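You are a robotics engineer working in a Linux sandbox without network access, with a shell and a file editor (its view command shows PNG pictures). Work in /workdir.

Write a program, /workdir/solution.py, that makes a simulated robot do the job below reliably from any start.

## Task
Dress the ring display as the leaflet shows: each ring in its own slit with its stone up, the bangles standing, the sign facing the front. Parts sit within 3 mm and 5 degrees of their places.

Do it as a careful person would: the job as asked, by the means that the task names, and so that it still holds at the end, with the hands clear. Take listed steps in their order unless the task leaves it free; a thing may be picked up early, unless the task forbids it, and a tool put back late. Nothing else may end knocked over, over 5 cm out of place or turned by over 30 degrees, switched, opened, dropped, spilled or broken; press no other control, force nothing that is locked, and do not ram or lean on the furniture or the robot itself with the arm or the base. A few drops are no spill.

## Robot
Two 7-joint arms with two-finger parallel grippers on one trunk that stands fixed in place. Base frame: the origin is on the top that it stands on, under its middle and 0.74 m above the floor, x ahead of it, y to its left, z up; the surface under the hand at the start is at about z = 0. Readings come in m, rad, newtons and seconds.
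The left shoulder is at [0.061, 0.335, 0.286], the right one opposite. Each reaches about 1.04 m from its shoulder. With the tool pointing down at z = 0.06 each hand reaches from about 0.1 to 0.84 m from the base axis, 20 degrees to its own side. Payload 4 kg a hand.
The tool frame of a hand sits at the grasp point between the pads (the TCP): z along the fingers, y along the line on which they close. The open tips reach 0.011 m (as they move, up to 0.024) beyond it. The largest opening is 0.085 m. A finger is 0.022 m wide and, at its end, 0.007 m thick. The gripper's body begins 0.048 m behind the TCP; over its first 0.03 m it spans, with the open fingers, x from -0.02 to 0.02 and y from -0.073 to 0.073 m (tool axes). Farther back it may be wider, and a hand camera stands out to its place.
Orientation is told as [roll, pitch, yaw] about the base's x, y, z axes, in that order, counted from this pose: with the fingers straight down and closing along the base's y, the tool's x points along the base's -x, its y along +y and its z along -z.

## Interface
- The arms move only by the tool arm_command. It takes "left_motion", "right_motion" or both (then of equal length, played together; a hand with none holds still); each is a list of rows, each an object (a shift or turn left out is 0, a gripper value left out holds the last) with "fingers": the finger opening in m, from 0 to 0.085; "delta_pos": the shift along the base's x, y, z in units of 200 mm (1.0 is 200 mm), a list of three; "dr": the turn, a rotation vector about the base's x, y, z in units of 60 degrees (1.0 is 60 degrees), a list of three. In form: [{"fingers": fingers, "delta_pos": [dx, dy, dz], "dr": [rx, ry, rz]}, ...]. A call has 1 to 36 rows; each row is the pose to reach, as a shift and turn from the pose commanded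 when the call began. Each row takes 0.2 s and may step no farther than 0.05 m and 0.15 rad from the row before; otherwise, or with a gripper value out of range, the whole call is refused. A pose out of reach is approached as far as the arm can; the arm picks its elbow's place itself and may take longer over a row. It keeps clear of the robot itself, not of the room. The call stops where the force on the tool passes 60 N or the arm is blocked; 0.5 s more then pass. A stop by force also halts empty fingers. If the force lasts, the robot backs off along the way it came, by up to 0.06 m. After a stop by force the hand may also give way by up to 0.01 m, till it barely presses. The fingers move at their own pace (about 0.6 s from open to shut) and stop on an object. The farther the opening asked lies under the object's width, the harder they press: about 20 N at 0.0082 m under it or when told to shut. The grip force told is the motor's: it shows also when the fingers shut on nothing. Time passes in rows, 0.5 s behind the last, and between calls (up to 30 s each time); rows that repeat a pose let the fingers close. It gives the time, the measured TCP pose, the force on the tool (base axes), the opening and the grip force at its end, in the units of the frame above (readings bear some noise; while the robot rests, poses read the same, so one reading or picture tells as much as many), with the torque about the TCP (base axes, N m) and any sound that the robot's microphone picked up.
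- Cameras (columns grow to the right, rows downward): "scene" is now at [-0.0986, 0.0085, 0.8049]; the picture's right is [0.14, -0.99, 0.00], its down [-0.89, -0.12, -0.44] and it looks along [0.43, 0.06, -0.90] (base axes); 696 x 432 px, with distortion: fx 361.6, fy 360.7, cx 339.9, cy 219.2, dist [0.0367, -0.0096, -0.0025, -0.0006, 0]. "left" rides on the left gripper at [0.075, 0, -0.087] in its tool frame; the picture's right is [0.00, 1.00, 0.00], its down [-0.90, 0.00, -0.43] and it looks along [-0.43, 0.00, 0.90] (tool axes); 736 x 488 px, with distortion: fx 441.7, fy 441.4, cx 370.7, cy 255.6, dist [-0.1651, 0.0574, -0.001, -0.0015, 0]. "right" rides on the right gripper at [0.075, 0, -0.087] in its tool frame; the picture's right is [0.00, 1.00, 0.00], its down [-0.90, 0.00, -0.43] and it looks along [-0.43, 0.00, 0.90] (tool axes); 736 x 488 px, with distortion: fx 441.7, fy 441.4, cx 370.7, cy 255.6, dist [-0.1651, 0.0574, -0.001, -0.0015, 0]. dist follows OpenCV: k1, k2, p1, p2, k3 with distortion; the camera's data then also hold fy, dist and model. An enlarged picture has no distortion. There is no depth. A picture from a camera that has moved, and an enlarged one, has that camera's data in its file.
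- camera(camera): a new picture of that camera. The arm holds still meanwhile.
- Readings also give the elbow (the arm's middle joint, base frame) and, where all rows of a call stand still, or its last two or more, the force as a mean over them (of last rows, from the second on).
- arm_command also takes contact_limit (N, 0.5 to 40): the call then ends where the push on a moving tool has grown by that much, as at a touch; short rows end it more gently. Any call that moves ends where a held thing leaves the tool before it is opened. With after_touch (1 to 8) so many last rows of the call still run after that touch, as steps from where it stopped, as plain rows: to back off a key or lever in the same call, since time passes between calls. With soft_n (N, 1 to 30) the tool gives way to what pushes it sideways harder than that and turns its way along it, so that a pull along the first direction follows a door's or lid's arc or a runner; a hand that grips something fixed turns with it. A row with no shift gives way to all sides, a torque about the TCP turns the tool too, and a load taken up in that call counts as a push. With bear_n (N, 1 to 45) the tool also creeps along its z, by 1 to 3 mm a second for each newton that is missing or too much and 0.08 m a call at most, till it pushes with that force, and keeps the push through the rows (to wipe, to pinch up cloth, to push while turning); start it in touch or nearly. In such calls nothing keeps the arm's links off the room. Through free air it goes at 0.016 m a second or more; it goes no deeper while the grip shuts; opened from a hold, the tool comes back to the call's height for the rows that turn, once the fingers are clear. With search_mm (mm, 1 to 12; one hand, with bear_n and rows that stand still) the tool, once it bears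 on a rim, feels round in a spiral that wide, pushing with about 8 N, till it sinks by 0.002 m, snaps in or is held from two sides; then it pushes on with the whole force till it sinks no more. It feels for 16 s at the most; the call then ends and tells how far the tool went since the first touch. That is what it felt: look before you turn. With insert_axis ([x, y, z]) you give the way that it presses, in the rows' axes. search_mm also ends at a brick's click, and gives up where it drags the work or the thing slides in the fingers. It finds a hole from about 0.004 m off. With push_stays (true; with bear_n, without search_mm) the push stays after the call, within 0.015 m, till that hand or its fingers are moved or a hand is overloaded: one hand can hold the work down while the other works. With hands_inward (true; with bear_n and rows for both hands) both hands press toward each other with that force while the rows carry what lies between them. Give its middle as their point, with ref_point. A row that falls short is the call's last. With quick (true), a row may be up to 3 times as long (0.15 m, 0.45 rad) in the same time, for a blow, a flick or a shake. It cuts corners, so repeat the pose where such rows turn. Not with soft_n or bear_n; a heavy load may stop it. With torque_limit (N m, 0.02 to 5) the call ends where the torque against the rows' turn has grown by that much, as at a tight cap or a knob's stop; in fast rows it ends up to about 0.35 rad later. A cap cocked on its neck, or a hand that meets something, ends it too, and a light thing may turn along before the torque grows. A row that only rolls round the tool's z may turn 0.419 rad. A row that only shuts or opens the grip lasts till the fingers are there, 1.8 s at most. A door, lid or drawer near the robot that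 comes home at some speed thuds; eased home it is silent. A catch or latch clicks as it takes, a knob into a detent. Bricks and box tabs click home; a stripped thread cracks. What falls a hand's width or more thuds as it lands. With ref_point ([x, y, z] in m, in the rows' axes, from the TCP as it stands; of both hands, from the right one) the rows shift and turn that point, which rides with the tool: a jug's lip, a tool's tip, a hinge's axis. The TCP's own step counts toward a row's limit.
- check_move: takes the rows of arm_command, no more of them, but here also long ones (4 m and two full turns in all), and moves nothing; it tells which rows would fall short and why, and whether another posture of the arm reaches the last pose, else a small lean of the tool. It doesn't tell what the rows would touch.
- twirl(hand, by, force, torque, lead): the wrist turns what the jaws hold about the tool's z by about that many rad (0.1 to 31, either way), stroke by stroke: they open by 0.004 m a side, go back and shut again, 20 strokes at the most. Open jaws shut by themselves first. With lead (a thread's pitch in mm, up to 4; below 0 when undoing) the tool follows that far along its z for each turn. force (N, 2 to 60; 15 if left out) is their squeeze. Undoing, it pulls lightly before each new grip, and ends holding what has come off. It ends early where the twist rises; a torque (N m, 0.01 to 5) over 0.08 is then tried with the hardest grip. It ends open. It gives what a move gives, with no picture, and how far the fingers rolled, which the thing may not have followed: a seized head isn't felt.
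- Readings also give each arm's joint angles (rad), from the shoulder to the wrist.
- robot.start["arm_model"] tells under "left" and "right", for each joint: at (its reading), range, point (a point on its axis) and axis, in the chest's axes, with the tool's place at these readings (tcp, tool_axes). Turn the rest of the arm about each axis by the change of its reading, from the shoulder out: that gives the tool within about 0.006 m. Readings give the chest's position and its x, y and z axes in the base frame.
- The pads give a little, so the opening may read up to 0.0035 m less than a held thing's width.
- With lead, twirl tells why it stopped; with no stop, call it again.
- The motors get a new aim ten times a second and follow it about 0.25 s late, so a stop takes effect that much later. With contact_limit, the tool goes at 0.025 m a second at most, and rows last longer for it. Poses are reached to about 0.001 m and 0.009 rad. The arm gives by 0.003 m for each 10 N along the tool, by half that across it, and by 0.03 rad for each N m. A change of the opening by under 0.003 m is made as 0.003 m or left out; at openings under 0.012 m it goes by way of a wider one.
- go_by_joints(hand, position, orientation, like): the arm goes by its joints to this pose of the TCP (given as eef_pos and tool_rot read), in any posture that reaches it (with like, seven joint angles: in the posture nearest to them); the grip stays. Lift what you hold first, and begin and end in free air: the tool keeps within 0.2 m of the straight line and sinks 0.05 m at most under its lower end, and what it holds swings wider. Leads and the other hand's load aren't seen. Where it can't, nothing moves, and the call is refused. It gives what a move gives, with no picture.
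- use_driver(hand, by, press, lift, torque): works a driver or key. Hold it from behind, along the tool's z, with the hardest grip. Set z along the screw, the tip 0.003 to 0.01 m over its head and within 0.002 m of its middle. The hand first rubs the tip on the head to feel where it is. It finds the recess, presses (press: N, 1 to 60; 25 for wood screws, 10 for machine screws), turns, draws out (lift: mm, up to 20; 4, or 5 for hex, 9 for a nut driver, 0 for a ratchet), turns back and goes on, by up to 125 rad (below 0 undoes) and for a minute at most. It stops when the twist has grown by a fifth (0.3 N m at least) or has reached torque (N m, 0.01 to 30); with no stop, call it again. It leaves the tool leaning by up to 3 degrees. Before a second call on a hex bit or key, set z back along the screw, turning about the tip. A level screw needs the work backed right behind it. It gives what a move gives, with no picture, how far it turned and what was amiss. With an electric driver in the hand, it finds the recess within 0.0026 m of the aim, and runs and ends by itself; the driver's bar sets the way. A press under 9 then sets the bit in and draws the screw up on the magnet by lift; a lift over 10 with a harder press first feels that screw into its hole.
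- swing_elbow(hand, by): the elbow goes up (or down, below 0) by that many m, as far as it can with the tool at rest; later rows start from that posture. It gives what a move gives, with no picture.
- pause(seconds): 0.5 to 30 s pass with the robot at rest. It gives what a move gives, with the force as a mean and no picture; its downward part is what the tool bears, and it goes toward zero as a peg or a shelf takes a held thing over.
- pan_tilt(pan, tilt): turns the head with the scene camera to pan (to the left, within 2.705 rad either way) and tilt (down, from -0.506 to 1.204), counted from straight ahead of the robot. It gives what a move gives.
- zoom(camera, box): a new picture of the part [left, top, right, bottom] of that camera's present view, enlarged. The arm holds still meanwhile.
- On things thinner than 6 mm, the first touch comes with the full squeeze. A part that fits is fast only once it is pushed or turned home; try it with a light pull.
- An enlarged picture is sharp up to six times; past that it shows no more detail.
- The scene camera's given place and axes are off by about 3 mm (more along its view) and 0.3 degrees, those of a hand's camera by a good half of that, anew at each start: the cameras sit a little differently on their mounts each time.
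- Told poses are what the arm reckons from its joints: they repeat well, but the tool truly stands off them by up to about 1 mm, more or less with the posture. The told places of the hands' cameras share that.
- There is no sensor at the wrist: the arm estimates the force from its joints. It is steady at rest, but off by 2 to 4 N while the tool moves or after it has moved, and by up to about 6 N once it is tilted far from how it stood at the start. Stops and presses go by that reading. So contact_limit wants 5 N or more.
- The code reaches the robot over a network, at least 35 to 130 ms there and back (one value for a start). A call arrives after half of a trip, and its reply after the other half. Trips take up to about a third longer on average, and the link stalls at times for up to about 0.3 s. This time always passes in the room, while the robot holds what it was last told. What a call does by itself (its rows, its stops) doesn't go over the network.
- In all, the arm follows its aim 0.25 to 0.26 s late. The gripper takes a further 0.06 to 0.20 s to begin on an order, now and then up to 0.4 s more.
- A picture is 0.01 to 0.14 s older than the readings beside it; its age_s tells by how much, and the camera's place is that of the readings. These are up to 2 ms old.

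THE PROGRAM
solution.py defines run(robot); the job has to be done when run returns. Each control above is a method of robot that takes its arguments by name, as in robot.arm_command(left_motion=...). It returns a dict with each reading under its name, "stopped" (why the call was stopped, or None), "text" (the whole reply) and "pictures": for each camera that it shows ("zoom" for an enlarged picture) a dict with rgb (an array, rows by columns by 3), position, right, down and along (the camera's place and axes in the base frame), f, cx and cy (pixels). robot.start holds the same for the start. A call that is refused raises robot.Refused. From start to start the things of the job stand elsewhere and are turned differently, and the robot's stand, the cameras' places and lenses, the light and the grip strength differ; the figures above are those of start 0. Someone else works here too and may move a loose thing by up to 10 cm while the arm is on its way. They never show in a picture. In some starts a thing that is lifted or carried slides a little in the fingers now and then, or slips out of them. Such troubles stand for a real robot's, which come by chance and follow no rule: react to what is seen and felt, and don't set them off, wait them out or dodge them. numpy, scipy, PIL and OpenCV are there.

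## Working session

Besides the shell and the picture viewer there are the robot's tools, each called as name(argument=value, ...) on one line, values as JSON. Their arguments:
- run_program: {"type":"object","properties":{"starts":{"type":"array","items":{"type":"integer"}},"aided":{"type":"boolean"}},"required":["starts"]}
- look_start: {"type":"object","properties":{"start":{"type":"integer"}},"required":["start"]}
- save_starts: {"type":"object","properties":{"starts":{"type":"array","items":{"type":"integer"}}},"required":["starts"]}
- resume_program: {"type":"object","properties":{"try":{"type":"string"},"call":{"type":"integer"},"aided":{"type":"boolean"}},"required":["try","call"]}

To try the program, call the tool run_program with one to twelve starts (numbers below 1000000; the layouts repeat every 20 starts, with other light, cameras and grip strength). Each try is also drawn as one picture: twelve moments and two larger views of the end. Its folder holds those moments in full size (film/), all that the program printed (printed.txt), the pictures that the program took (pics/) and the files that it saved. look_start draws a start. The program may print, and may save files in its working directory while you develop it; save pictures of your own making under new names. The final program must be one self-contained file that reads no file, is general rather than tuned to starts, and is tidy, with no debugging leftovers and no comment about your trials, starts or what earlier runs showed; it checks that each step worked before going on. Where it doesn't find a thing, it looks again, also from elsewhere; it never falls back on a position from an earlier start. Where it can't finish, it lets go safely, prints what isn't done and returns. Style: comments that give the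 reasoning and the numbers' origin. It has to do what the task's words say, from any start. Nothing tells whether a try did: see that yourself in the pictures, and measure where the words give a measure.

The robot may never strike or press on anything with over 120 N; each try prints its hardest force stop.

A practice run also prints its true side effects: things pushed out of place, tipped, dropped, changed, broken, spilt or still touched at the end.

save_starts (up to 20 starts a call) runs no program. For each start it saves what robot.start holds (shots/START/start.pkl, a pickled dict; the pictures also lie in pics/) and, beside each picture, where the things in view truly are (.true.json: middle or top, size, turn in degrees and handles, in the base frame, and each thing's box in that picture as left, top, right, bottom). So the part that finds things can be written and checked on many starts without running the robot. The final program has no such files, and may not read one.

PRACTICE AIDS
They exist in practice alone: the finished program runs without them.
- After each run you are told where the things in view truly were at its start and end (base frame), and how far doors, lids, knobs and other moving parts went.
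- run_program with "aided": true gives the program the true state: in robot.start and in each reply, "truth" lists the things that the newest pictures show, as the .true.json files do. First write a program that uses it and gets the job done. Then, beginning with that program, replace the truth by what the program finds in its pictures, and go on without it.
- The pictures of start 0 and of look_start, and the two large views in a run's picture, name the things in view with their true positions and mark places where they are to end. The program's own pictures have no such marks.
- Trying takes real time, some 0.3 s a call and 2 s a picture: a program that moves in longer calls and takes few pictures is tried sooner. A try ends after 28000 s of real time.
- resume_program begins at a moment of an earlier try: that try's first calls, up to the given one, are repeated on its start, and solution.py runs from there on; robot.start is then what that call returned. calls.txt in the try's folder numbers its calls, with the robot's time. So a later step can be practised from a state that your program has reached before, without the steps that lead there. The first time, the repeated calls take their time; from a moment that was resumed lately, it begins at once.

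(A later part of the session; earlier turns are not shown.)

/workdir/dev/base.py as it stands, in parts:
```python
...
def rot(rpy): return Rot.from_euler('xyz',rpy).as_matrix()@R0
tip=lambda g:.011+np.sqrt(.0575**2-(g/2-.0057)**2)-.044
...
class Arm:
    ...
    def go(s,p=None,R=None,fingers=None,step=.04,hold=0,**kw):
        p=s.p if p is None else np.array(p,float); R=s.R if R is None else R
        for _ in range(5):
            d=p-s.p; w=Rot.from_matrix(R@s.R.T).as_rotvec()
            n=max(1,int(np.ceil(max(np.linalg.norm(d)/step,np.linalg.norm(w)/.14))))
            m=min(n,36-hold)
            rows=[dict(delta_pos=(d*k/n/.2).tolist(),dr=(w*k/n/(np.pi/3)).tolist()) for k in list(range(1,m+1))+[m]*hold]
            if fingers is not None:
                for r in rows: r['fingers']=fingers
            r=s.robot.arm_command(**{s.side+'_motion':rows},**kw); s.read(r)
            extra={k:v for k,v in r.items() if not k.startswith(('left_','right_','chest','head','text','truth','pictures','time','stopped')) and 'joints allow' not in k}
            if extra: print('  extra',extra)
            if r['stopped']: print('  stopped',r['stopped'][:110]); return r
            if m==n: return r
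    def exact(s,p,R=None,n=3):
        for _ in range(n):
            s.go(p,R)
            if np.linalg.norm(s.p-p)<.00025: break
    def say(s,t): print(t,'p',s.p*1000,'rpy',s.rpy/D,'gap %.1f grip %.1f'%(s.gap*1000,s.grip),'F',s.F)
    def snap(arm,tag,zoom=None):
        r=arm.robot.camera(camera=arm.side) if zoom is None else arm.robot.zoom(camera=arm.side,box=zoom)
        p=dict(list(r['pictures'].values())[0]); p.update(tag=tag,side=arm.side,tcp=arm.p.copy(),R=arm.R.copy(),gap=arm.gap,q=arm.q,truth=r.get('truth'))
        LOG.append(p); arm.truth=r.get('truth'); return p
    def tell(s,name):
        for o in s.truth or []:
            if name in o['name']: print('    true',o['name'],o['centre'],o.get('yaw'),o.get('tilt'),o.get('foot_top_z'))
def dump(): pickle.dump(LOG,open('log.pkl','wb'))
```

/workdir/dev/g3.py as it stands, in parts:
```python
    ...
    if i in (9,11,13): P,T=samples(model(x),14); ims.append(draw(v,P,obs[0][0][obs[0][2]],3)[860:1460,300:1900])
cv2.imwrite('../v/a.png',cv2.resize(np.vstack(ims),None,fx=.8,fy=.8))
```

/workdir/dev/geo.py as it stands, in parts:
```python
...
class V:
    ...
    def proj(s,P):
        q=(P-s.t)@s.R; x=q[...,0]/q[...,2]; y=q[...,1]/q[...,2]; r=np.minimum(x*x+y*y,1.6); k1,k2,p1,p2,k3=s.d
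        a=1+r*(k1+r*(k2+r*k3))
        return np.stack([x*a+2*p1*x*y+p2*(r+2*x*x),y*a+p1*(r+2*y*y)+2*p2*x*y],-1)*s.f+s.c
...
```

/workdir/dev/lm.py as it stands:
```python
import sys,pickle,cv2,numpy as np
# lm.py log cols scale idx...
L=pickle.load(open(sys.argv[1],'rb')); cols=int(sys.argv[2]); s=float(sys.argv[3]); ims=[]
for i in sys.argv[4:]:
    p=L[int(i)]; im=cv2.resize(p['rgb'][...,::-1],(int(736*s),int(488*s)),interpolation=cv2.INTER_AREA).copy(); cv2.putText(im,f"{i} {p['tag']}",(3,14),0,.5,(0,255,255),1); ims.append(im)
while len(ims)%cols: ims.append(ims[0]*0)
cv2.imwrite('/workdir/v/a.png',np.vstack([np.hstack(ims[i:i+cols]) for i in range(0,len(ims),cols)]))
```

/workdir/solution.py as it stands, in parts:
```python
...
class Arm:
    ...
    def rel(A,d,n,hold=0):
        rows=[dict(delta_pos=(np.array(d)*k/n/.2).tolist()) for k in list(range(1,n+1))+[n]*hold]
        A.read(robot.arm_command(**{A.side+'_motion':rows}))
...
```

```bash
cd /workdir; grep -h "basket\|leaflet" -o shots/*/pics/*.true.json | sort | uniq -c; python3 - <<'EOF'
import json,sys,pickle,cv2,numpy as np
sys.path.insert(0,'dev')
from geo import *
ims=[]
for s in range(20):
    t=sum([json.load(open(f'shots/{s}/pics/000_{c}.true.json'))['things'] for c in ('scene','left','right')],[])
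    for o in t:
        if 'basket' in o['name'] or 'leaflet' in o['name']: print(s,o)
    sg=[o for o in t if 'sign' in o['name']][0]['centre']; dx,dy=sg[0]-.385,sg[1]-.04
    d=pickle.load(open(f'shots/{s}/start.pkl','rb')); best=None
    ys,ss=np.meshgrid(np.linspace(.12,-.22,380),np.linspace(.13,-.02,168)); a=np.radians(25)
    P=np.stack([.48+dx+ss*np.sin(a),ys+dy,ss*np.cos(a)],-1)
    for c in ('left','right'):
        v=V(d['pictures'][c]); u=v.proj(P).astype(np.float32); im=cv2.remap(v.rgb,u[...,0],u[...,1],cv2.INTER_CUBIC)
        if best is None or im[:,150:].mean()>best[:,150:].mean(): best=im
    best=best[...,::-1].copy(); cv2.putText(best,str(s),(3,14),0,.5,(0,0,255),1); ims.append(best)
cv2.imwrite('v/a.png',np.vstack([np.hstack(ims[i:i+4]) for i in range(0,20,4)]))
EOF
cat dev/base.py > solution.py; cat >> solution.py <<'EOF'
def run(robot):
    L=Arm(robot,'left'); R=Arm(robot,'right'); V=rot([0,0,0])
    R.go([.24,-.46,.46],V)
    def show(tag,zs,zoom):
        L.go([.3,-.1,.2]); L.go([.3,.05,.2+zs],rot([0,0,90*D])); 
        R.go([.3,-.25,.25],rot([0,-.5,90*D])); R.go([.3,-.06,.215],rot([0,-1.,90*D])); R.say('R'); print(R.q)
        for yaw in (90,45,0):
            L.go(None,rot([0,0,yaw*D])); L.say('L'); p=R.snap(tag); p['other']=(L.p,L.R,L.gap)
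            if zoom: p=R.snap(tag,zoom); p['other']=(L.p,L.R,L.gap)
        R.go([.3,-.25,.27]); p=R.snap(tag); p['other']=(L.p,L.R,L.gap)
        L.go(None,rot([0,0,90*D])); p=R.snap(tag); p['other']=(L.p,L.R,L.gap); L.go(None,V)
        R.go([.24,-.46,.46],V)
    for name,p,g in (('red',[.2735,-.2498],.012),('pearl',[.2175,-.2497],.010)):
        z=.0355+tip(g)
        L.go(p+[.11],V,fingers=g+.012); L.exact(p+[z+.02],V); L.exact(p+[z],V)
        L.go(fingers=0.,hold=4); L.go(L.p+[0,0,.08]); show(name,.025,[290,170,450,330])
        L.go(p+[.11],V);L.exact(p+[z+.015],V); r=L.go(p+[z-.004],V,step=.001,contact_limit=5); print(r['stopped']); L.go(fingers=g+.012,hold=3); L.go(L.p+[0,0,.05])
    Y=rot([0,0,90*D]); p=[.3297,-.2052]; z=.0755-.009+tip(.006)
    L.go(p+[.16],Y,fingers=.02); L.exact(p+[z+.02],Y); L.snap('bangle'); L.exact(p+[z],Y); L.go(fingers=0.,hold=4); L.say('bangle')
    for _ in range(4): L.go(L.p+[0,0,.005],step=.002); L.say('  up')
    L.go(L.p+[0,0,.06]); L.snap('bangle held'); L.tell('silver'); show('bangle',.045,None)
    L.go(p+[.16],Y);L.exact(p+[z+.02],Y); r=L.go(p+[z-.004],Y,step=.001,contact_limit=6); L.say('in'); L.go(fingers=.02,hold=3); L.go(L.p+[0,0,.06]); L.snap('after'); L.tell('silver')
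    p=[.3845,.0395]; z=.0845-.015+tip(.003)
    L.go(p+[.17],Y); L.snap('sign'); L.exact(p+[z],Y); L.go(fingers=0.,hold=4); L.say('sign'); L.go(L.p+[0,0,.03],step=.005); L.snap('sign held'); L.tell('sign')
    p=[.3186,-.0679]; L.go(p+[z+.04],Y); L.exact(p+[z+.029],Y); L.snap('sign over'); L.tell('sign')
    r=L.go(p+[z+.01],Y,step=.001,contact_limit=5); L.say('in');L.snap('sign in'); L.tell('sign'); L.go(fingers=.02,hold=3); L.go(L.p+[0,0,.06]); L.snap('after'); L.tell('sign')
    dump()
EOF
```

```text
      6 basket
     15 leaflet
2 {'name': 'ring display leaflet', 'centre': [0.575, 0.101, 0.133], 'size': [0.42, 0.193, 0.265], 'yaw': -89.0, 'tilt': 0, 'foot_top_z': [0.0, 0.265], 'box': [254, 75, 396, 175]}
2 {'name': 'ring display leaflet', 'centre': [0.575, 0.101, 0.133], 'size': [0.42, 0.193, 0.265], 'yaw': -89.0, 'tilt': 0, 'foot_top_z': [0.0, 0.265], 'box': [-22, 74, 374, 528]}
2 {'name': 'ring display leaflet', 'centre': [0.575, 0.101, 0.133], 'size': [0.42, 0.193, 0.265], 'yaw': -89.0, 'tilt': 0, 'foot_top_z': [0.0, 0.265], 'box': [387, 191, 762, 528]}
9 {'name': 'ring display leaflet', 'centre': [0.511, -0.019, 0.133], 'size': [0.42, 0.193, 0.265], 'yaw': -95.0, 'tilt': 0, 'foot_top_z': [0.0, 0.265], 'box': [265, 49, 425, 162]}
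9 {'name': 'cloth basket', 'centre': [0.373, -0.6, 0.04], 'size': [0.24, 0.29, 0.08], 'yaw': -90.0, 'tilt': 0, 'foot_top_z': [0.0, 0.08], 'box': [477, 113, 560, 208]}
9 {'name': 'ring display leaflet', 'centre': [0.511, -0.019, 0.133], 'size': [0.42, 0.193, 0.265], 'yaw': -95.0, 'tilt': 0, 'foot_top_z': [0.0, 0.265], 'box': [-23, -3, 761, 348]}
9 {'name': 'cloth basket', 'centre': [0.373, -0.6, 0.04], 'size': [0.24, 0.29, 0.08], 'yaw': -90.0, 'tilt': 0, 'foot_top_z': [0.0, 0.08]}
9 {'name': 'ring display leaflet', 'centre': [0.511, -0.019, 0.133], 'size': [0.42, 0.193, 0.265], 'yaw': -95.0, 'tilt': 0, 'foot_top_z': [0.0, 0.265], 'box': [575, 109, 760, 399]}
9 {'name': 'cloth basket', 'centre': [0.373, -0.6, 0.04], 'size': [0.24, 0.29, 0.08], 'yaw': -90.0, 'tilt': 0, 'foot_top_z': [0.0, 0.08], 'box': [-7, -18, 351, 268]}
12 {'name': 'ring display leaflet', 'centre': [0.573, -0.043, 0.133], 'size': [0.42, 0.193, 0.265], 'yaw': -87.0, 'tilt': 0, 'foot_top_z': [0.0, 0.265], 'box': [267, 99, 403, 199]}
12 {'name': 'cloth basket', 'centre': [0.423, -0.55, 0.04], 'size': [0.24, 0.29, 0.08], 'yaw': -90.0, 'tilt': 0, 'foot_top_z': [0.0, 0.08], 'box': [440, 151, 544, 235]}
12 {'name': 'ring display leaflet', 'centre': [0.573, -0.043, 0.133], 'size': [0.42, 0.193, 0.265], 'yaw': -87.0, 'tilt': 0, 'foot_top_z': [0.0, 0.265], 'box': [-24, 163, 577, 521]}
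12 {'name': 'cloth basket', 'centre': [0.423, -0.55, 0.04], 'size': [0.24, 0.29, 0.08], 'yaw': -90.0, 'tilt': 0, 'foot_top_z': [0.0, 0.08]}
12 {'name': 'ring display leaflet', 'centre': [0.573, -0.043, 0.133], 'size': [0.42, 0.193, 0.265], 'yaw': -87.0, 'tilt': 0, 'foot_top_z': [0.0, 0.265], 'box': [433, 130, 761, 528]}
12 {'name': 'cloth basket', 'centre': [0.423, -0.55, 0.04], 'size': [0.24, 0.29, 0.08], 'yaw': -90.0, 'tilt': 0, 'foot_top_z': [0.0, 0.08], 'box': [-25, -16, 256, 273]}
16 {'name': 'ring display leaflet', 'centre': [0.535, -0.007, 0.133], 'size': [0.42, 0.193, 0.265], 'yaw': -86.0, 'tilt': 0, 'foot_top_z': [0.0, 0.265], 'box': [259, 77, 409, 186]}
16 {'name': 'ring display leaflet', 'centre': [0.535, -0.007, 0.133], 'size': [0.42, 0.193, 0.265], 'yaw': -86.0, 'tilt': 0, 'foot_top_z': [0.0, 0.265], 'box': [-23, 125, 553, 517]}
16 {'name': 'ring display leaflet', 'centre': [0.535, -0.007, 0.133], 'size': [0.42, 0.193, 0.265], 'yaw': -86.0, 'tilt': 0, 'foot_top_z': [0.0, 0.265], 'box': [431, 101, 760, 493]}
19 {'name': 'ring display leaflet', 'centre': [0.566, -0.009, 0.133], 'size': [0.42, 0.193, 0.265], 'yaw': -96.0, 'tilt': 0, 'foot_top_z': [0.0, 0.265], 'box': [356, 40, 535, 186]}
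19 {'name': 'ring display leaflet', 'centre': [0.566, -0.009, 0.133], 'size': [0.42, 0.193, 0.265], 'yaw': -96.0, 'tilt': 0, 'foot_top_z': [0.0, 0.265], 'box': [-24, 166, 439, 527]}
19 {'name': 'ring display leaflet', 'centre': [0.566, -0.009, 0.133], 'size': [0.42, 0.193, 0.265], 'yaw': -96.0, 'tilt': 0, 'foot_top_z': [0.0, 0.265], 'box': [433, 138, 761, 528]}
```

View /workdir/v/a.png

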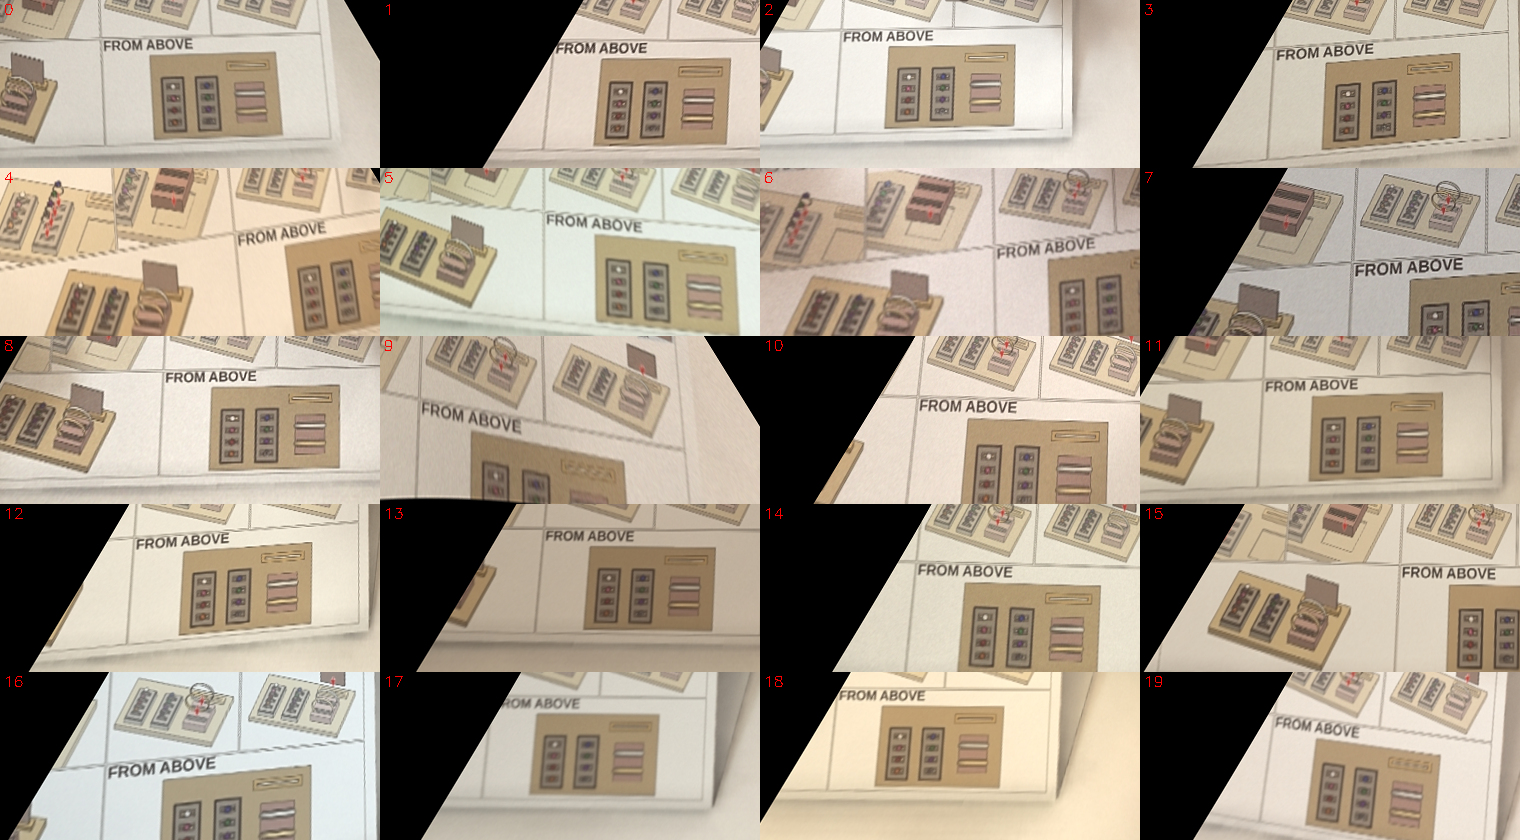

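run_program(starts=[0], aided=true)

```text
start 0: the program ran to its end; ended at 169 s after 128 calls; force stops 0; side effects: none; picture: runs/007_start0/film.png
truly, at the start (base frame, m): empty ring frame middle [0.266, 0.194, 0.019], turned -92.0 degrees; slotted ring pad middle [0.413, 0.147, 0.017], turned -36.0 degrees; empty ring frame middle [0.19, 0.286, 0.019], turned -49.0 degrees; slotted ring pad middle [0.378, 0.318, 0.018], turned -4.0 degrees; white pearl cocktail ring middle [0.219, -0.25, 0.03], turned -90.0 degrees; pink cocktail ring middle [0.191, -0.185, 0.029], turned -90.0 degrees; red cocktail ring middle [0.275, -0.25, 0.029], turned -90.0 degrees; orange cocktail ring middle [0.247, -0.185, 0.029], turned -90.0 degrees; blue cocktail ring middle [0.191, -0.25, 0.029], turned -90.0 degrees; green cocktail ring middle [0.275, -0.185, 0.029], turned -90.0 degrees; purple cocktail ring middle [0.247, -0.25, 0.029], turned -90.0 degrees; black cocktail ring middle [0.219, -0.185, 0.029], turned -90.0 degrees; slotted bangle block middle [0.39, -0.321, 0.022], turned -134.0 degrees; round gold display bangle middle [0.369, -0.205, 0.045], turned -90.0 degrees; round silver display bangle middle [0.331, -0.205, 0.045], turned -90.0 degrees; new season sign middle [0.385, 0.04, 0.047], turned -90.0 degrees
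truly, at the end (base frame, m): empty ring frame middle [0.266, 0.194, 0.019], turned -92.0 degrees; slotted ring pad middle [0.413, 0.147, 0.017], turned -35.0 degrees; empty ring frame middle [0.19, 0.286, 0.019], turned -49.0 degrees; slotted ring pad middle [0.378, 0.318, 0.018], turned -4.0 degrees; white pearl cocktail ring middle [0.219, -0.25, 0.03], turned -90.0 degrees; pink cocktail ring middle [0.191, -0.185, 0.029], turned -90.0 degrees; red cocktail ring middle [0.275, -0.249, 0.029], turned -90.0 degrees; orange cocktail ring middle [0.247, -0.185, 0.029], turned -90.0 degrees; blue cocktail ring middle [0.191, -0.25, 0.029], turned -90.0 degrees; green cocktail ring middle [0.275, -0.185, 0.029], turned -90.0 degrees; purple cocktail ring middle [0.247, -0.25, 0.029], turned -90.0 degrees; black cocktail ring middle [0.219, -0.185, 0.029], turned -90.0 degrees; slotted bangle block middle [0.39, -0.321, 0.022], turned -134.0 degrees; round gold display bangle middle [0.371, -0.205, 0.045], turned -90.0 degrees; round silver display bangle middle [0.355, -0.205, 0.039], turned -89.0 degrees; new season sign middle [0.366, -0.068, 0.02], turned -90.0 degrees
anded pose now lies on the row's line, as far along as the tool got
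R p [299.5 -60.6 215.6] rpy [  0.2 -57.   89.7] gap 85.3 grip 0.0 F [-0.2  1.  -1.3]
[-0.534, 1.782, -2.278, 2.461, 1.487, 1.237, 2.775]
L p [299.9  49.3 225.6] rpy [ 0.   0.  90.3] gap 10.0 grip 19.6 F [ 0.2 -0.6 -1.3]
L p [300.3  49.5 225.6] rpy [ 0.2 -0.2 44.9] gap 10.0 grip 20.1 F [ 0.6  0.2 -1.3]
L p [300.1  49.1 225.6] rpy [ 0.   0.  -0.1] gap 10.0 grip 19.6 F [-0.1  0.2 -1. ]
  stopped stopped in row 19 (left hand): the force on the tool changed by as much as was asked; the commanded pose now l
stopped in row 19 (left hand): the force on the tool changed by as much as was asked; the commanded pose now lies on the row's line, as far along as the tool got
bangle p [ 329.6 -205.1   90.5] rpy [ 0.   0.1 90.2] gap 6.0 grip 19.5 F [ 0.6  0.9 -2.7]
  up p [ 329.9 -205.    94.9] rpy [ 0.   0.1 90.2] gap 6.0 grip 19.6 F [ 0.6  2.3 -2.5]
  up p [ 329.5 -205.1   99.8] rpy [ 0.   0.  90.2] gap 6.0 grip 19.4 F [ 0.3  1.2 -1.7]
  up p [ 329.6 -205.2  105.1] rpy [ 0.   0.1 90.2] gap 6.0 grip 19.4 F [ 1.3  0.  -2.1]
  up p [ 329.7 -205.2  110.6] rpy [ 0.   0.1 90.2] gap 6.0 grip 18.9 F [ 0.   0.3 -1.4]
  stopped stopped in row 2 (left hand): the held thing left the tool; the commanded pose is now the measured one
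    true round silver display bangle [0.355, -0.205, 0.039] -89.0 67 [0.023, 0.055]
R p [300.1 -60.6 215.7] rpy [ -0.6 -56.9  90.6] gap 85.3 grip 0.0 F [ 1.   0.2 -0.4]
[-0.532, 1.777, -2.278, 2.461, 1.491, 1.237, 2.779]
L p [300.5  49.2 245.1] rpy [ 0.  -0.1 90.1] gap 0.0 grip 14.3 F [ 0.7  0.4 -1.1]
L p [300.4  49.  245. ] rpy [ 0.1  0.1 44.7] gap 0.0 grip 14.4 F [ 1.6  0.  -2.1]
L p [300.4  49.2 244.8] rpy [-0.2  0.   0. ] gap 0.0 grip 14.4 F [ 0.5  1.7 -1.3]
in p [ 329.6 -205.    86.7] rpy [-0.1  0.  90. ] gap 0.0 grip 14.8 F [ 0.9  0.3 -1.4]
    true round silver display bangle [0.355, -0.205, 0.039] -89.0 67 [0.023, 0.055]
sign p [384.2  39.7  93.9] rpy [ 0.2  0.1 89.9] gap 2.7 grip 15.0 F [ 0.2  0.4 -2.1]
    true new season sign [0.384, 0.04, 0.078] -90.0 0 [0.04, 0.115]
    true new season sign [0.318, -0.068, 0.077] -90.0 0 [0.039, 0.114]
  stopped stopped in row 8 (left hand): the force on the tool changed by as much as was asked; the commanded pose now li
in p [318.4 -67.9 119.9] rpy [ 0.2  0.1 90.4] gap 2.7 grip 15.1 F [ 1.5  1.6 -1.4]
    true new season sign [0.318, -0.068, 0.074] -90.0 0 [0.036, 0.111]
    true new season sign [0.366, -0.068, 0.02] -90.0 105 [0.009, 0.032]
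```

```bash
cd /workdir; python3 -c "
import pickle
print([(i,p['tag']) for i,p in enumerate(pickle.load(open('runs/007_start0/log.pkl','rb')))])"; python3 dev/lm.py runs/007_start0/log.pkl 3 .66 1 3 5 9 6 7 16 17 23 26 27 28
```

```text
[(0, 'red'), (1, 'red'), (2, 'red'), (3, 'red'), (4, 'red'), (5, 'red'), (6, 'red'), (7, 'red'), (8, 'pearl'), (9, 'pearl'), (10, 'pearl'), (11, 'pearl'), (12, 'pearl'), (13, 'pearl'), (14, 'pearl'), (15, 'pearl'), (16, 'bangle'), (17, 'bangle held'), (18, 'bangle'), (19, 'bangle'), (20, 'bangle'), (21, 'bangle'), (22, 'bangle'), (23, 'after'), (24, 'sign'), (25, 'sign held'), (26, 'sign over'), (27, 'sign in'), (28, 'after')]
```

View /workdir/v/a.png

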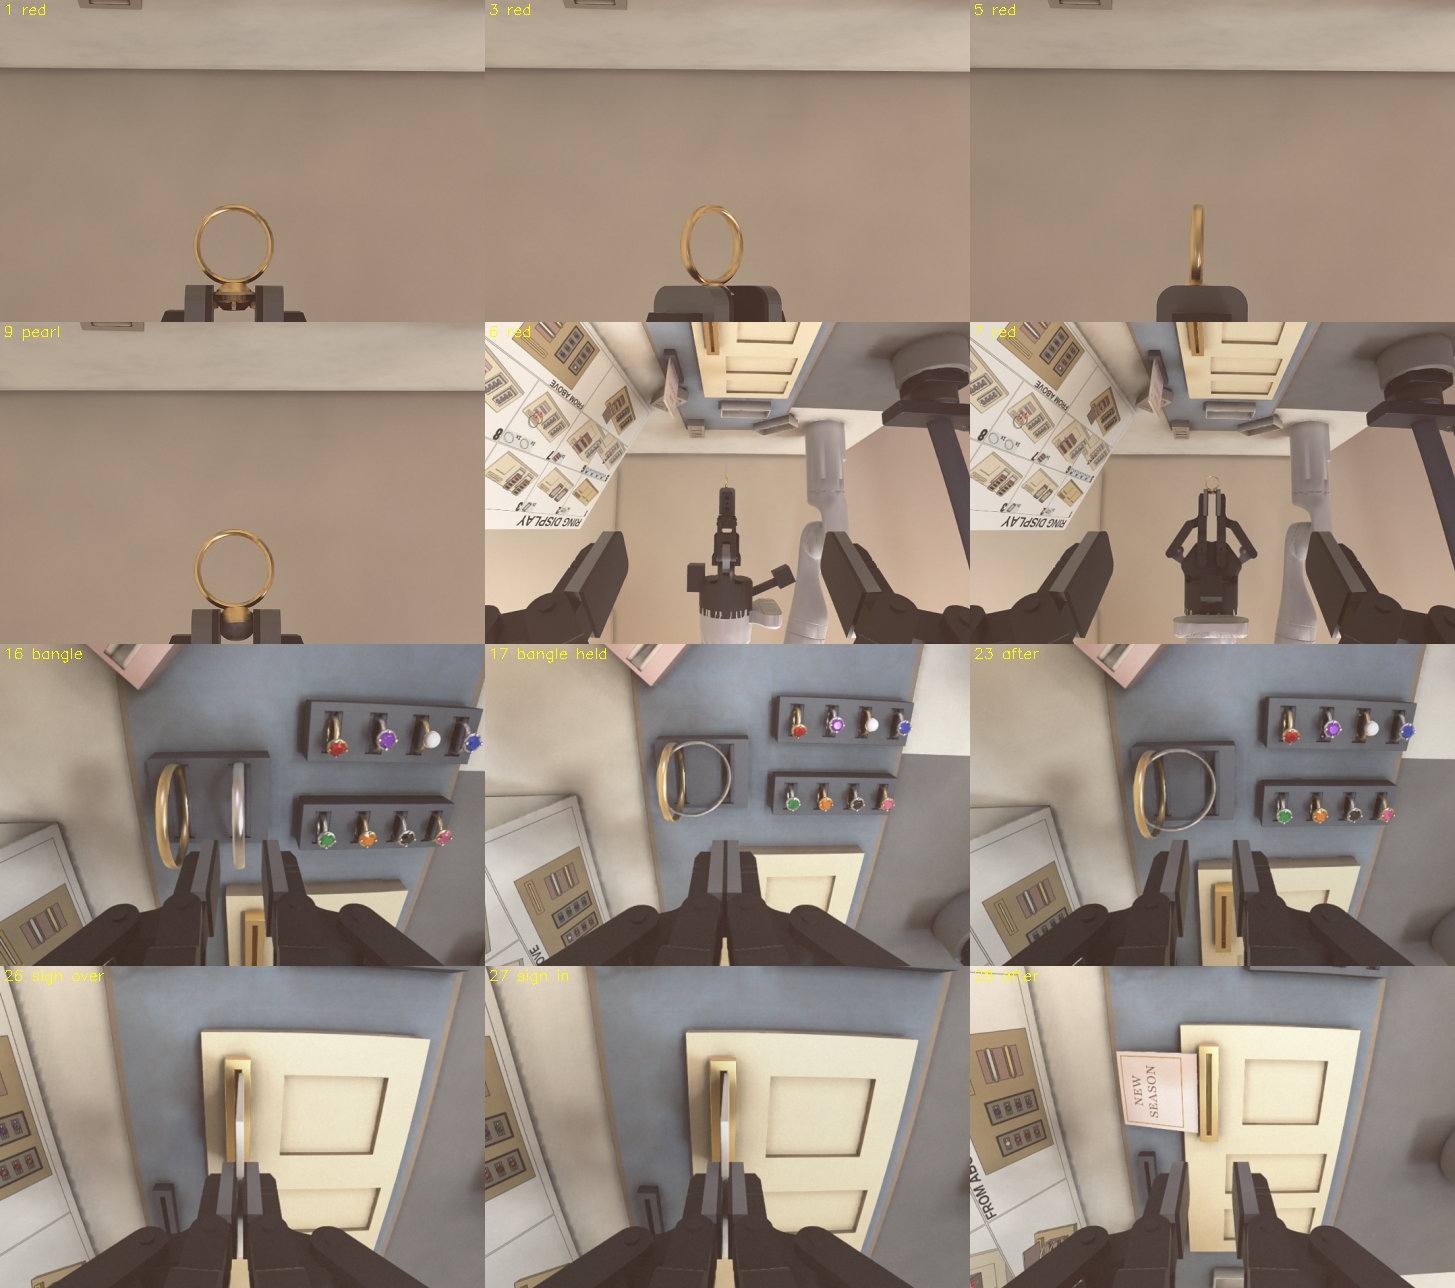

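```bash
cd /workdir; cat > dev/g4.py <<'EOF'
from geo import *
L=pickle.load(open('/workdir/runs/007_start0/log.pkl','rb'))
def rectify(i,axis,lo,hi,s,grid):
    v=V(L[i]); p,R,g=L[i]['other']
    a,z=np.meshgrid(np.arange(lo[0],hi[0],s),np.arange(lo[1],hi[1],s))
    P=p+a[...,None]*R[:,axis]+z[...,None]*R[:,2]; u=v.proj(P).astype(np.float32)
    im=cv2.remap(v.rgb,u[...,0],u[...,1],cv2.INTER_CUBIC)[...,::-1].copy()
    for x in np.arange(np.ceil(lo[0]/grid)*grid,hi[0],grid): c=int((x-lo[0])/s); im[::4,c]=(0,255,0); cv2.putText(im,'%.0f'%(x*1000),(c,10),0,.35,(0,255,255))
    for x in np.arange(np.ceil(lo[1]/grid)*grid,hi[1],grid): c=int((x-lo[1])/s); im[c,::4]=(0,255,0); cv2.putText(im,'%.0f'%(x*1000),(0,c),0,.35,(0,255,255))
    return cv2.resize(im,(500,500))
a=[rectify(1,1,(-.0175,.0125),(.0175,.0475),.00007,.005),rectify(5,0,(-.0175,.0125),(.0175,.0475),.00007,.005),rectify(9,1,(-.0175,.0125),(.0175,.0475),.00007,.005)]
b=[rectify(6,0,(-.11,-.17),(.11,.05),.00044,.02),rectify(7,1,(-.11,-.17),(.11,.05),.00044,.02),rectify(0,1,(-.04,-.02),(.04,.06),.00016,.01)]
cv2.imwrite('../v/a.png',np.vstack([np.hstack(a),np.hstack(b)]))
EOF
cd dev; python3 g4.py; cd ..; cat dev/base.py > solution.py; cat >> solution.py <<'EOF'
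def run(robot):
    L=Arm(robot,'left'); R=Arm(robot,'right'); V=rot([0,0,0])
    R.go([.24,-.46,.46],V)
    Y=rot([0,0,90*D]); p=[.3297,-.2052]
    L.go(p+[.16],Y,fingers=.02)
    for k in range(8):
        z=.0755-(.018 if k<4 else .009)+tip(.006)
        L.exact(p+[z],Y); L.go(fingers=0.,hold=4); r=L.go(L.p+[0,0,.07],step=.03); L.say('bangle')
        if r['stopped']: break
        r=L.go(L.p+[0,.1,0])
        if r['stopped']: break
        r=L.go(p+[z+.07],Y)
        if r['stopped']: break
        L.snap('held'); L.tell('silver')
        L.exact(p+[z+.02],Y); r=L.go(p+[z-.001],Y,step=.002,contact_limit=8); L.say('in'); L.go(fingers=.02,hold=3)
    L.go(L.p+[0,0,.06]); L.snap('after'); L.tell('silver')
    dump()
EOF
```

```text
(no output)
```

View /workdir/v/a.png

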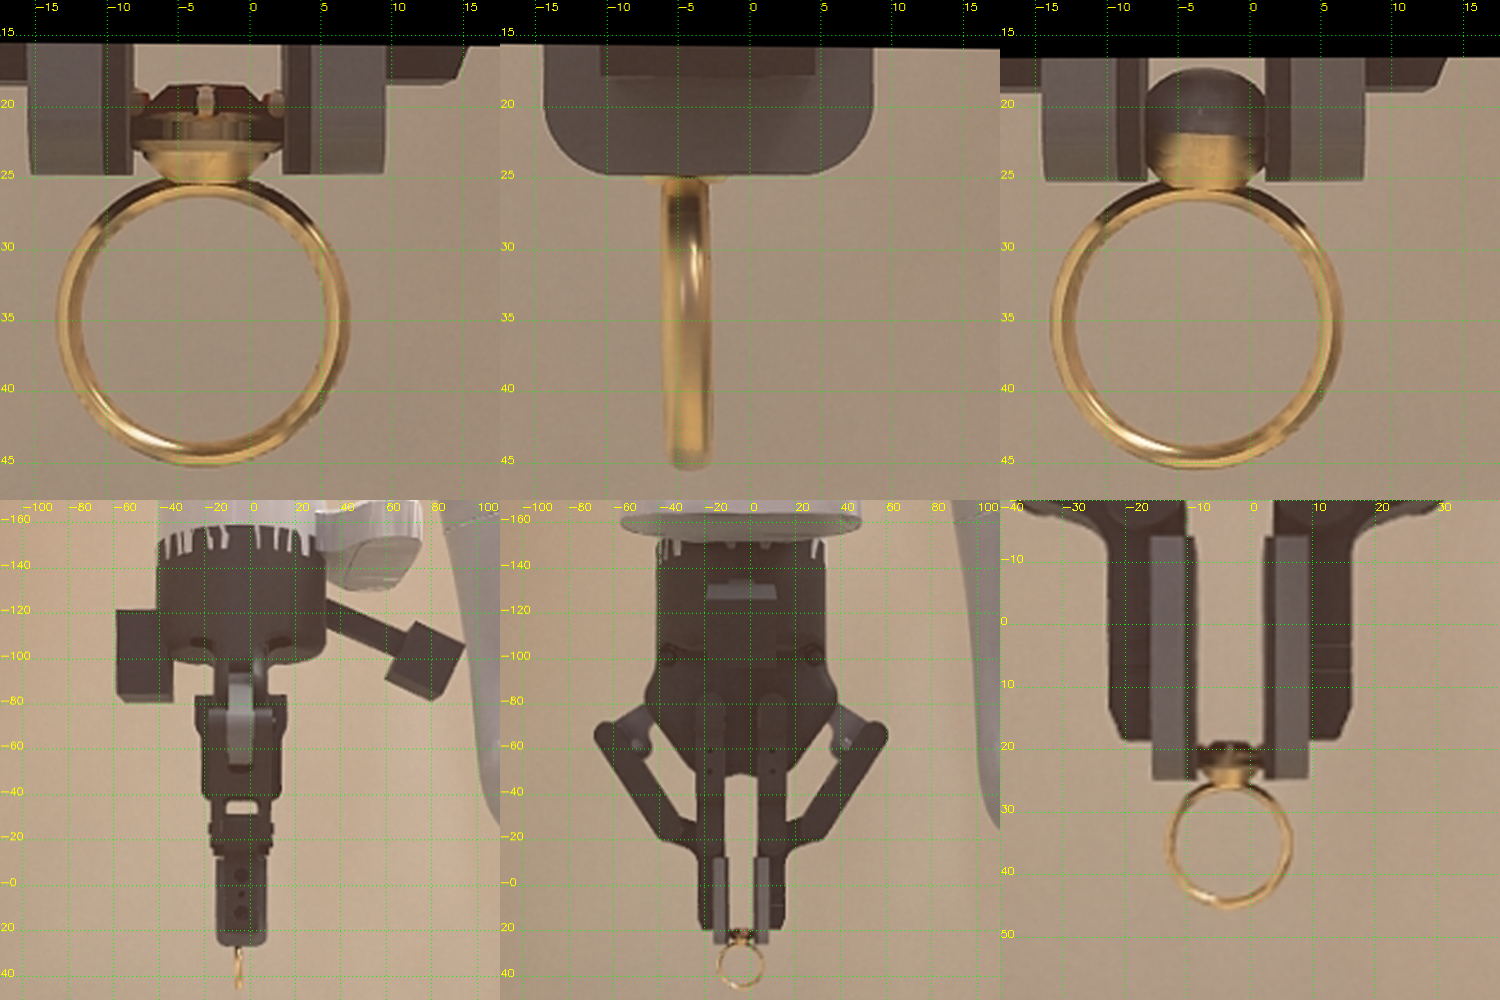

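run_program(starts=[0], aided=true)

```text
start 0: the program ran to its end; ended at 129 s after 107 calls; force stops 0; side effects: none; picture: runs/008_start0/film.png
truly, at the start (base frame, m): empty ring frame middle [0.266, 0.194, 0.019], turned -92.0 degrees; slotted ring pad middle [0.413, 0.147, 0.017], turned -36.0 degrees; empty ring frame middle [0.19, 0.286, 0.019], turned -49.0 degrees; slotted ring pad middle [0.378, 0.318, 0.018], turned -4.0 degrees; white pearl cocktail ring middle [0.219, -0.25, 0.03], turned -90.0 degrees; pink cocktail ring middle [0.191, -0.185, 0.029], turned -90.0 degrees; red cocktail ring middle [0.275, -0.25, 0.029], turned -90.0 degrees; orange cocktail ring middle [0.247, -0.185, 0.029], turned -90.0 degrees; blue cocktail ring middle [0.191, -0.25, 0.029], turned -90.0 degrees; green cocktail ring middle [0.275, -0.185, 0.029], turned -90.0 degrees; purple cocktail ring middle [0.247, -0.25, 0.029], turned -90.0 degrees; black cocktail ring middle [0.219, -0.185, 0.029], turned -90.0 degrees; slotted bangle block middle [0.39, -0.321, 0.022], turned -134.0 degrees; round gold display bangle middle [0.369, -0.205, 0.045], turned -90.0 degrees; round silver display bangle middle [0.331, -0.205, 0.045], turned -90.0 degrees; new season sign middle [0.385, 0.04, 0.047], turned -90.0 degrees
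truly, at the end (base frame, m): empty ring frame middle [0.266, 0.194, 0.019], turned -92.0 degrees; slotted ring pad middle [0.413, 0.147, 0.017], turned -35.0 degrees; empty ring frame middle [0.19, 0.286, 0.019], turned -49.0 degrees; slotted ring pad middle [0.378, 0.318, 0.018], turned -4.0 degrees; white pearl cocktail ring middle [0.219, -0.25, 0.03], turned -90.0 degrees; pink cocktail ring middle [0.191, -0.185, 0.029], turned -90.0 degrees; red cocktail ring middle [0.275, -0.25, 0.029], turned -90.0 degrees; orange cocktail ring middle [0.247, -0.185, 0.029], turned -90.0 degrees; blue cocktail ring middle [0.191, -0.25, 0.029], turned -90.0 degrees; green cocktail ring middle [0.275, -0.185, 0.029], turned -90.0 degrees; purple cocktail ring middle [0.247, -0.25, 0.029], turned -90.0 degrees; black cocktail ring middle [0.219, -0.185, 0.029], turned -90.0 degrees; slotted bangle block middle [0.39, -0.321, 0.022], turned -134.0 degrees; round gold display bangle middle [0.369, -0.205, 0.045], turned -90.0 degrees; round silver display bangle middle [0.331, -0.205, 0.045], turned -90.0 degrees; new season sign middle [0.386, 0.04, 0.047], turned -90.0 degrees
bangle p [ 329.  -204.8  151.5] rpy [ 0.1  0.  90. ] gap 6.0 grip 19.1 F [-0.1 -0.2 -2.9]
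    true round silver display bangle [0.331, -0.205, 0.116] -90.0 2 [0.084, 0.147]
in p [ 330.2 -205.2   82. ] rpy [ 0.1  0.  90. ] gap 5.6 grip 19.6 F [ 0.8  0.1 -0.4]
bangle p [ 330.3 -204.   151.7] rpy [-0.4 -0.1 90. ] gap 5.6 grip 19.1 F [ 0.   0.1 -1.6]
    true round silver display bangle [0.33, -0.206, 0.114] -90.0 2 [0.082, 0.146]
in p [ 329.9 -205.2   82.2] rpy [ 0.1  0.2 90.1] gap 5.6 grip 19.6 F [ 1.4  1.4 -0.2]
bangle p [ 329.2 -205.   151.2] rpy [ 0.   0.  90.1] gap 5.6 grip 18.4 F [ 0.4  1.5 -1.1]
    true round silver display bangle [0.331, -0.204, 0.115] -90.0 3 [0.083, 0.148]
in p [ 330.  -205.    81.2] rpy [-0.2  0.1 90.3] gap 5.6 grip 18.8 F [ 0.5  0.3 -1. ]
bangle p [ 329.9 -204.2  151. ] rpy [ 0.1 -0.1 90.1] gap 5.6 grip 19.0 F [-0.1  0.6 -2.2]
    true round silver display bangle [0.33, -0.205, 0.115] -90.0 4 [0.082, 0.148]
in p [ 329.  -205.5   81.3] rpy [-0.4 -0.2 90.1] gap 5.6 grip 18.9 F [-0.2  1.6 -1.3]
bangle p [ 329.  -204.6  160.6] rpy [ 0.1 -0.1 90.1] gap 6.0 grip 19.4 F [ 0.9 -0.4 -1.1]
    true round silver display bangle [0.331, -0.205, 0.115] -90.0 4 [0.082, 0.147]
in p [ 330.2 -205.3   90.4] rpy [-0.3  0.2 90.1] gap 6.0 grip 19.1 F [ 0.8 -1.4  1. ]
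bangle p [ 329.4 -205.2  161.6] rpy [-0.3 -0.3 90.1] gap 6.0 grip 19.2 F [-0.4  1.3 -2.2]
    true round silver display bangle [0.33, -0.206, 0.114] -90.0 3 [0.082, 0.147]
in p [ 330.5 -205.3   91.4] rpy [ 0.2  0.  90. ] gap 6.0 grip 19.7 F [-0.5  0.   2.6]
bangle p [ 328.9 -205.   161. ] rpy [ 0.   0.3 90. ] gap 6.0 grip 19.0 F [-0.4 -0.6 -2.5]
    true round silver display bangle [0.33, -0.205, 0.115] -90.0 4 [0.082, 0.148]
in p [ 330.1 -205.1   90.5] rpy [ 0.   0.1 90. ] gap 6.0 grip 18.8 F [0.3 1.5 0.6]
bangle p [ 330.  -204.7  161.4] rpy [-0.5  0.  90. ] gap 6.0 grip 19.6 F [-0.1  0.5 -2.8]
    true round silver display bangle [0.33, -0.206, 0.114] -90.0 3 [0.081, 0.147]
in p [ 329.3 -206.    92.1] rpy [-0.4  0.1 90. ] gap 6.0 grip 19.1 F [0.1 2.2 3.2]
    true round silver display bangle [0.331, -0.205, 0.045] -90.0 1 [0.014, 0.076]
```

```bash
cd /workdir; df -h . | tail -1
cat > dev/g5.py <<'EOF'
from geo import *
ims=[]
for s,c,yaw,cam in ((2,[.575,.101],1,'scene'),(2,[.575,.101],1,'left')):
    v=V(pickle.load(open(f'../shots/{s}/start.pkl','rb'))['pictures'][cam])
    Y,S=np.meshgrid(np.arange(.23,-.23,-.00066),np.arange(.30,-.02,-.00066)); a=np.arctan2(.0965,.265)
    P=np.stack([-.0965+S*np.sin(a),Y,S*np.cos(a)],-1)@Rot.from_rotvec([0,0,np.radians(yaw)]).as_matrix().T+(c+[0])
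    u=v.proj(P).astype(np.float32); im=cv2.remap(v.rgb,u[...,0],u[...,1],cv2.INTER_CUBIC)[...,::-1].copy()
    for y in np.arange(-.2,.21,.05): k=int((.23-y)/.00066); im[::5,k]=(0,255,0); cv2.putText(im,'%.0f'%(y*1000),(k,10),0,.35,(0,0,255))
    for y in np.arange(0,.3,.05): k=int((.3-y)/.00066); im[k,::5]=(0,255,0); cv2.putText(im,'%.0f'%(y*1000),(0,k),0,.35,(0,0,255))
    ims.append(im)
top=np.hstack(ims); ims=[]
v=V(pickle.load(open(f'../shots/13/start.pkl','rb'))['pictures']['scene'])
for z,y0,y1 in ((.009,.4,-.4),(.08,-.3,-.7)):
    Y,X=np.meshgrid(np.arange(y0,y1,-.00087),np.arange(.62,.12,-.00087)); u=v.proj(np.stack([X,Y,X*0+z],-1)).astype(np.float32); im=cv2.remap(v.rgb,u[...,0],u[...,1],cv2.INTER_CUBIC)[...,::-1].copy()
    for y in np.arange(y0-.05,y1+.01,-.05): k=int((y0-y)/.00087); im[::5,k]=(0,255,0); cv2.putText(im,'%.0f'%(y*1000),(k,10),0,.35,(0,0,255))
    for y in np.arange(.15,.61,.05): k=int((.62-y)/.00087); im[k,::5]=(0,255,0); cv2.putText(im,'%.0f'%(y*1000),(0,k),0,.35,(0,0,255))
    ims.append(im)
b=np.hstack(ims); w=min(b.shape[1],top.shape[1]); cv2.imwrite('../v/a.png',np.vstack([top[:,:w],b[:,:w]]))
EOF
cd dev; python3 g5.py
```

```text
/dev/vda        252G  1.7G   80G   2% /
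```

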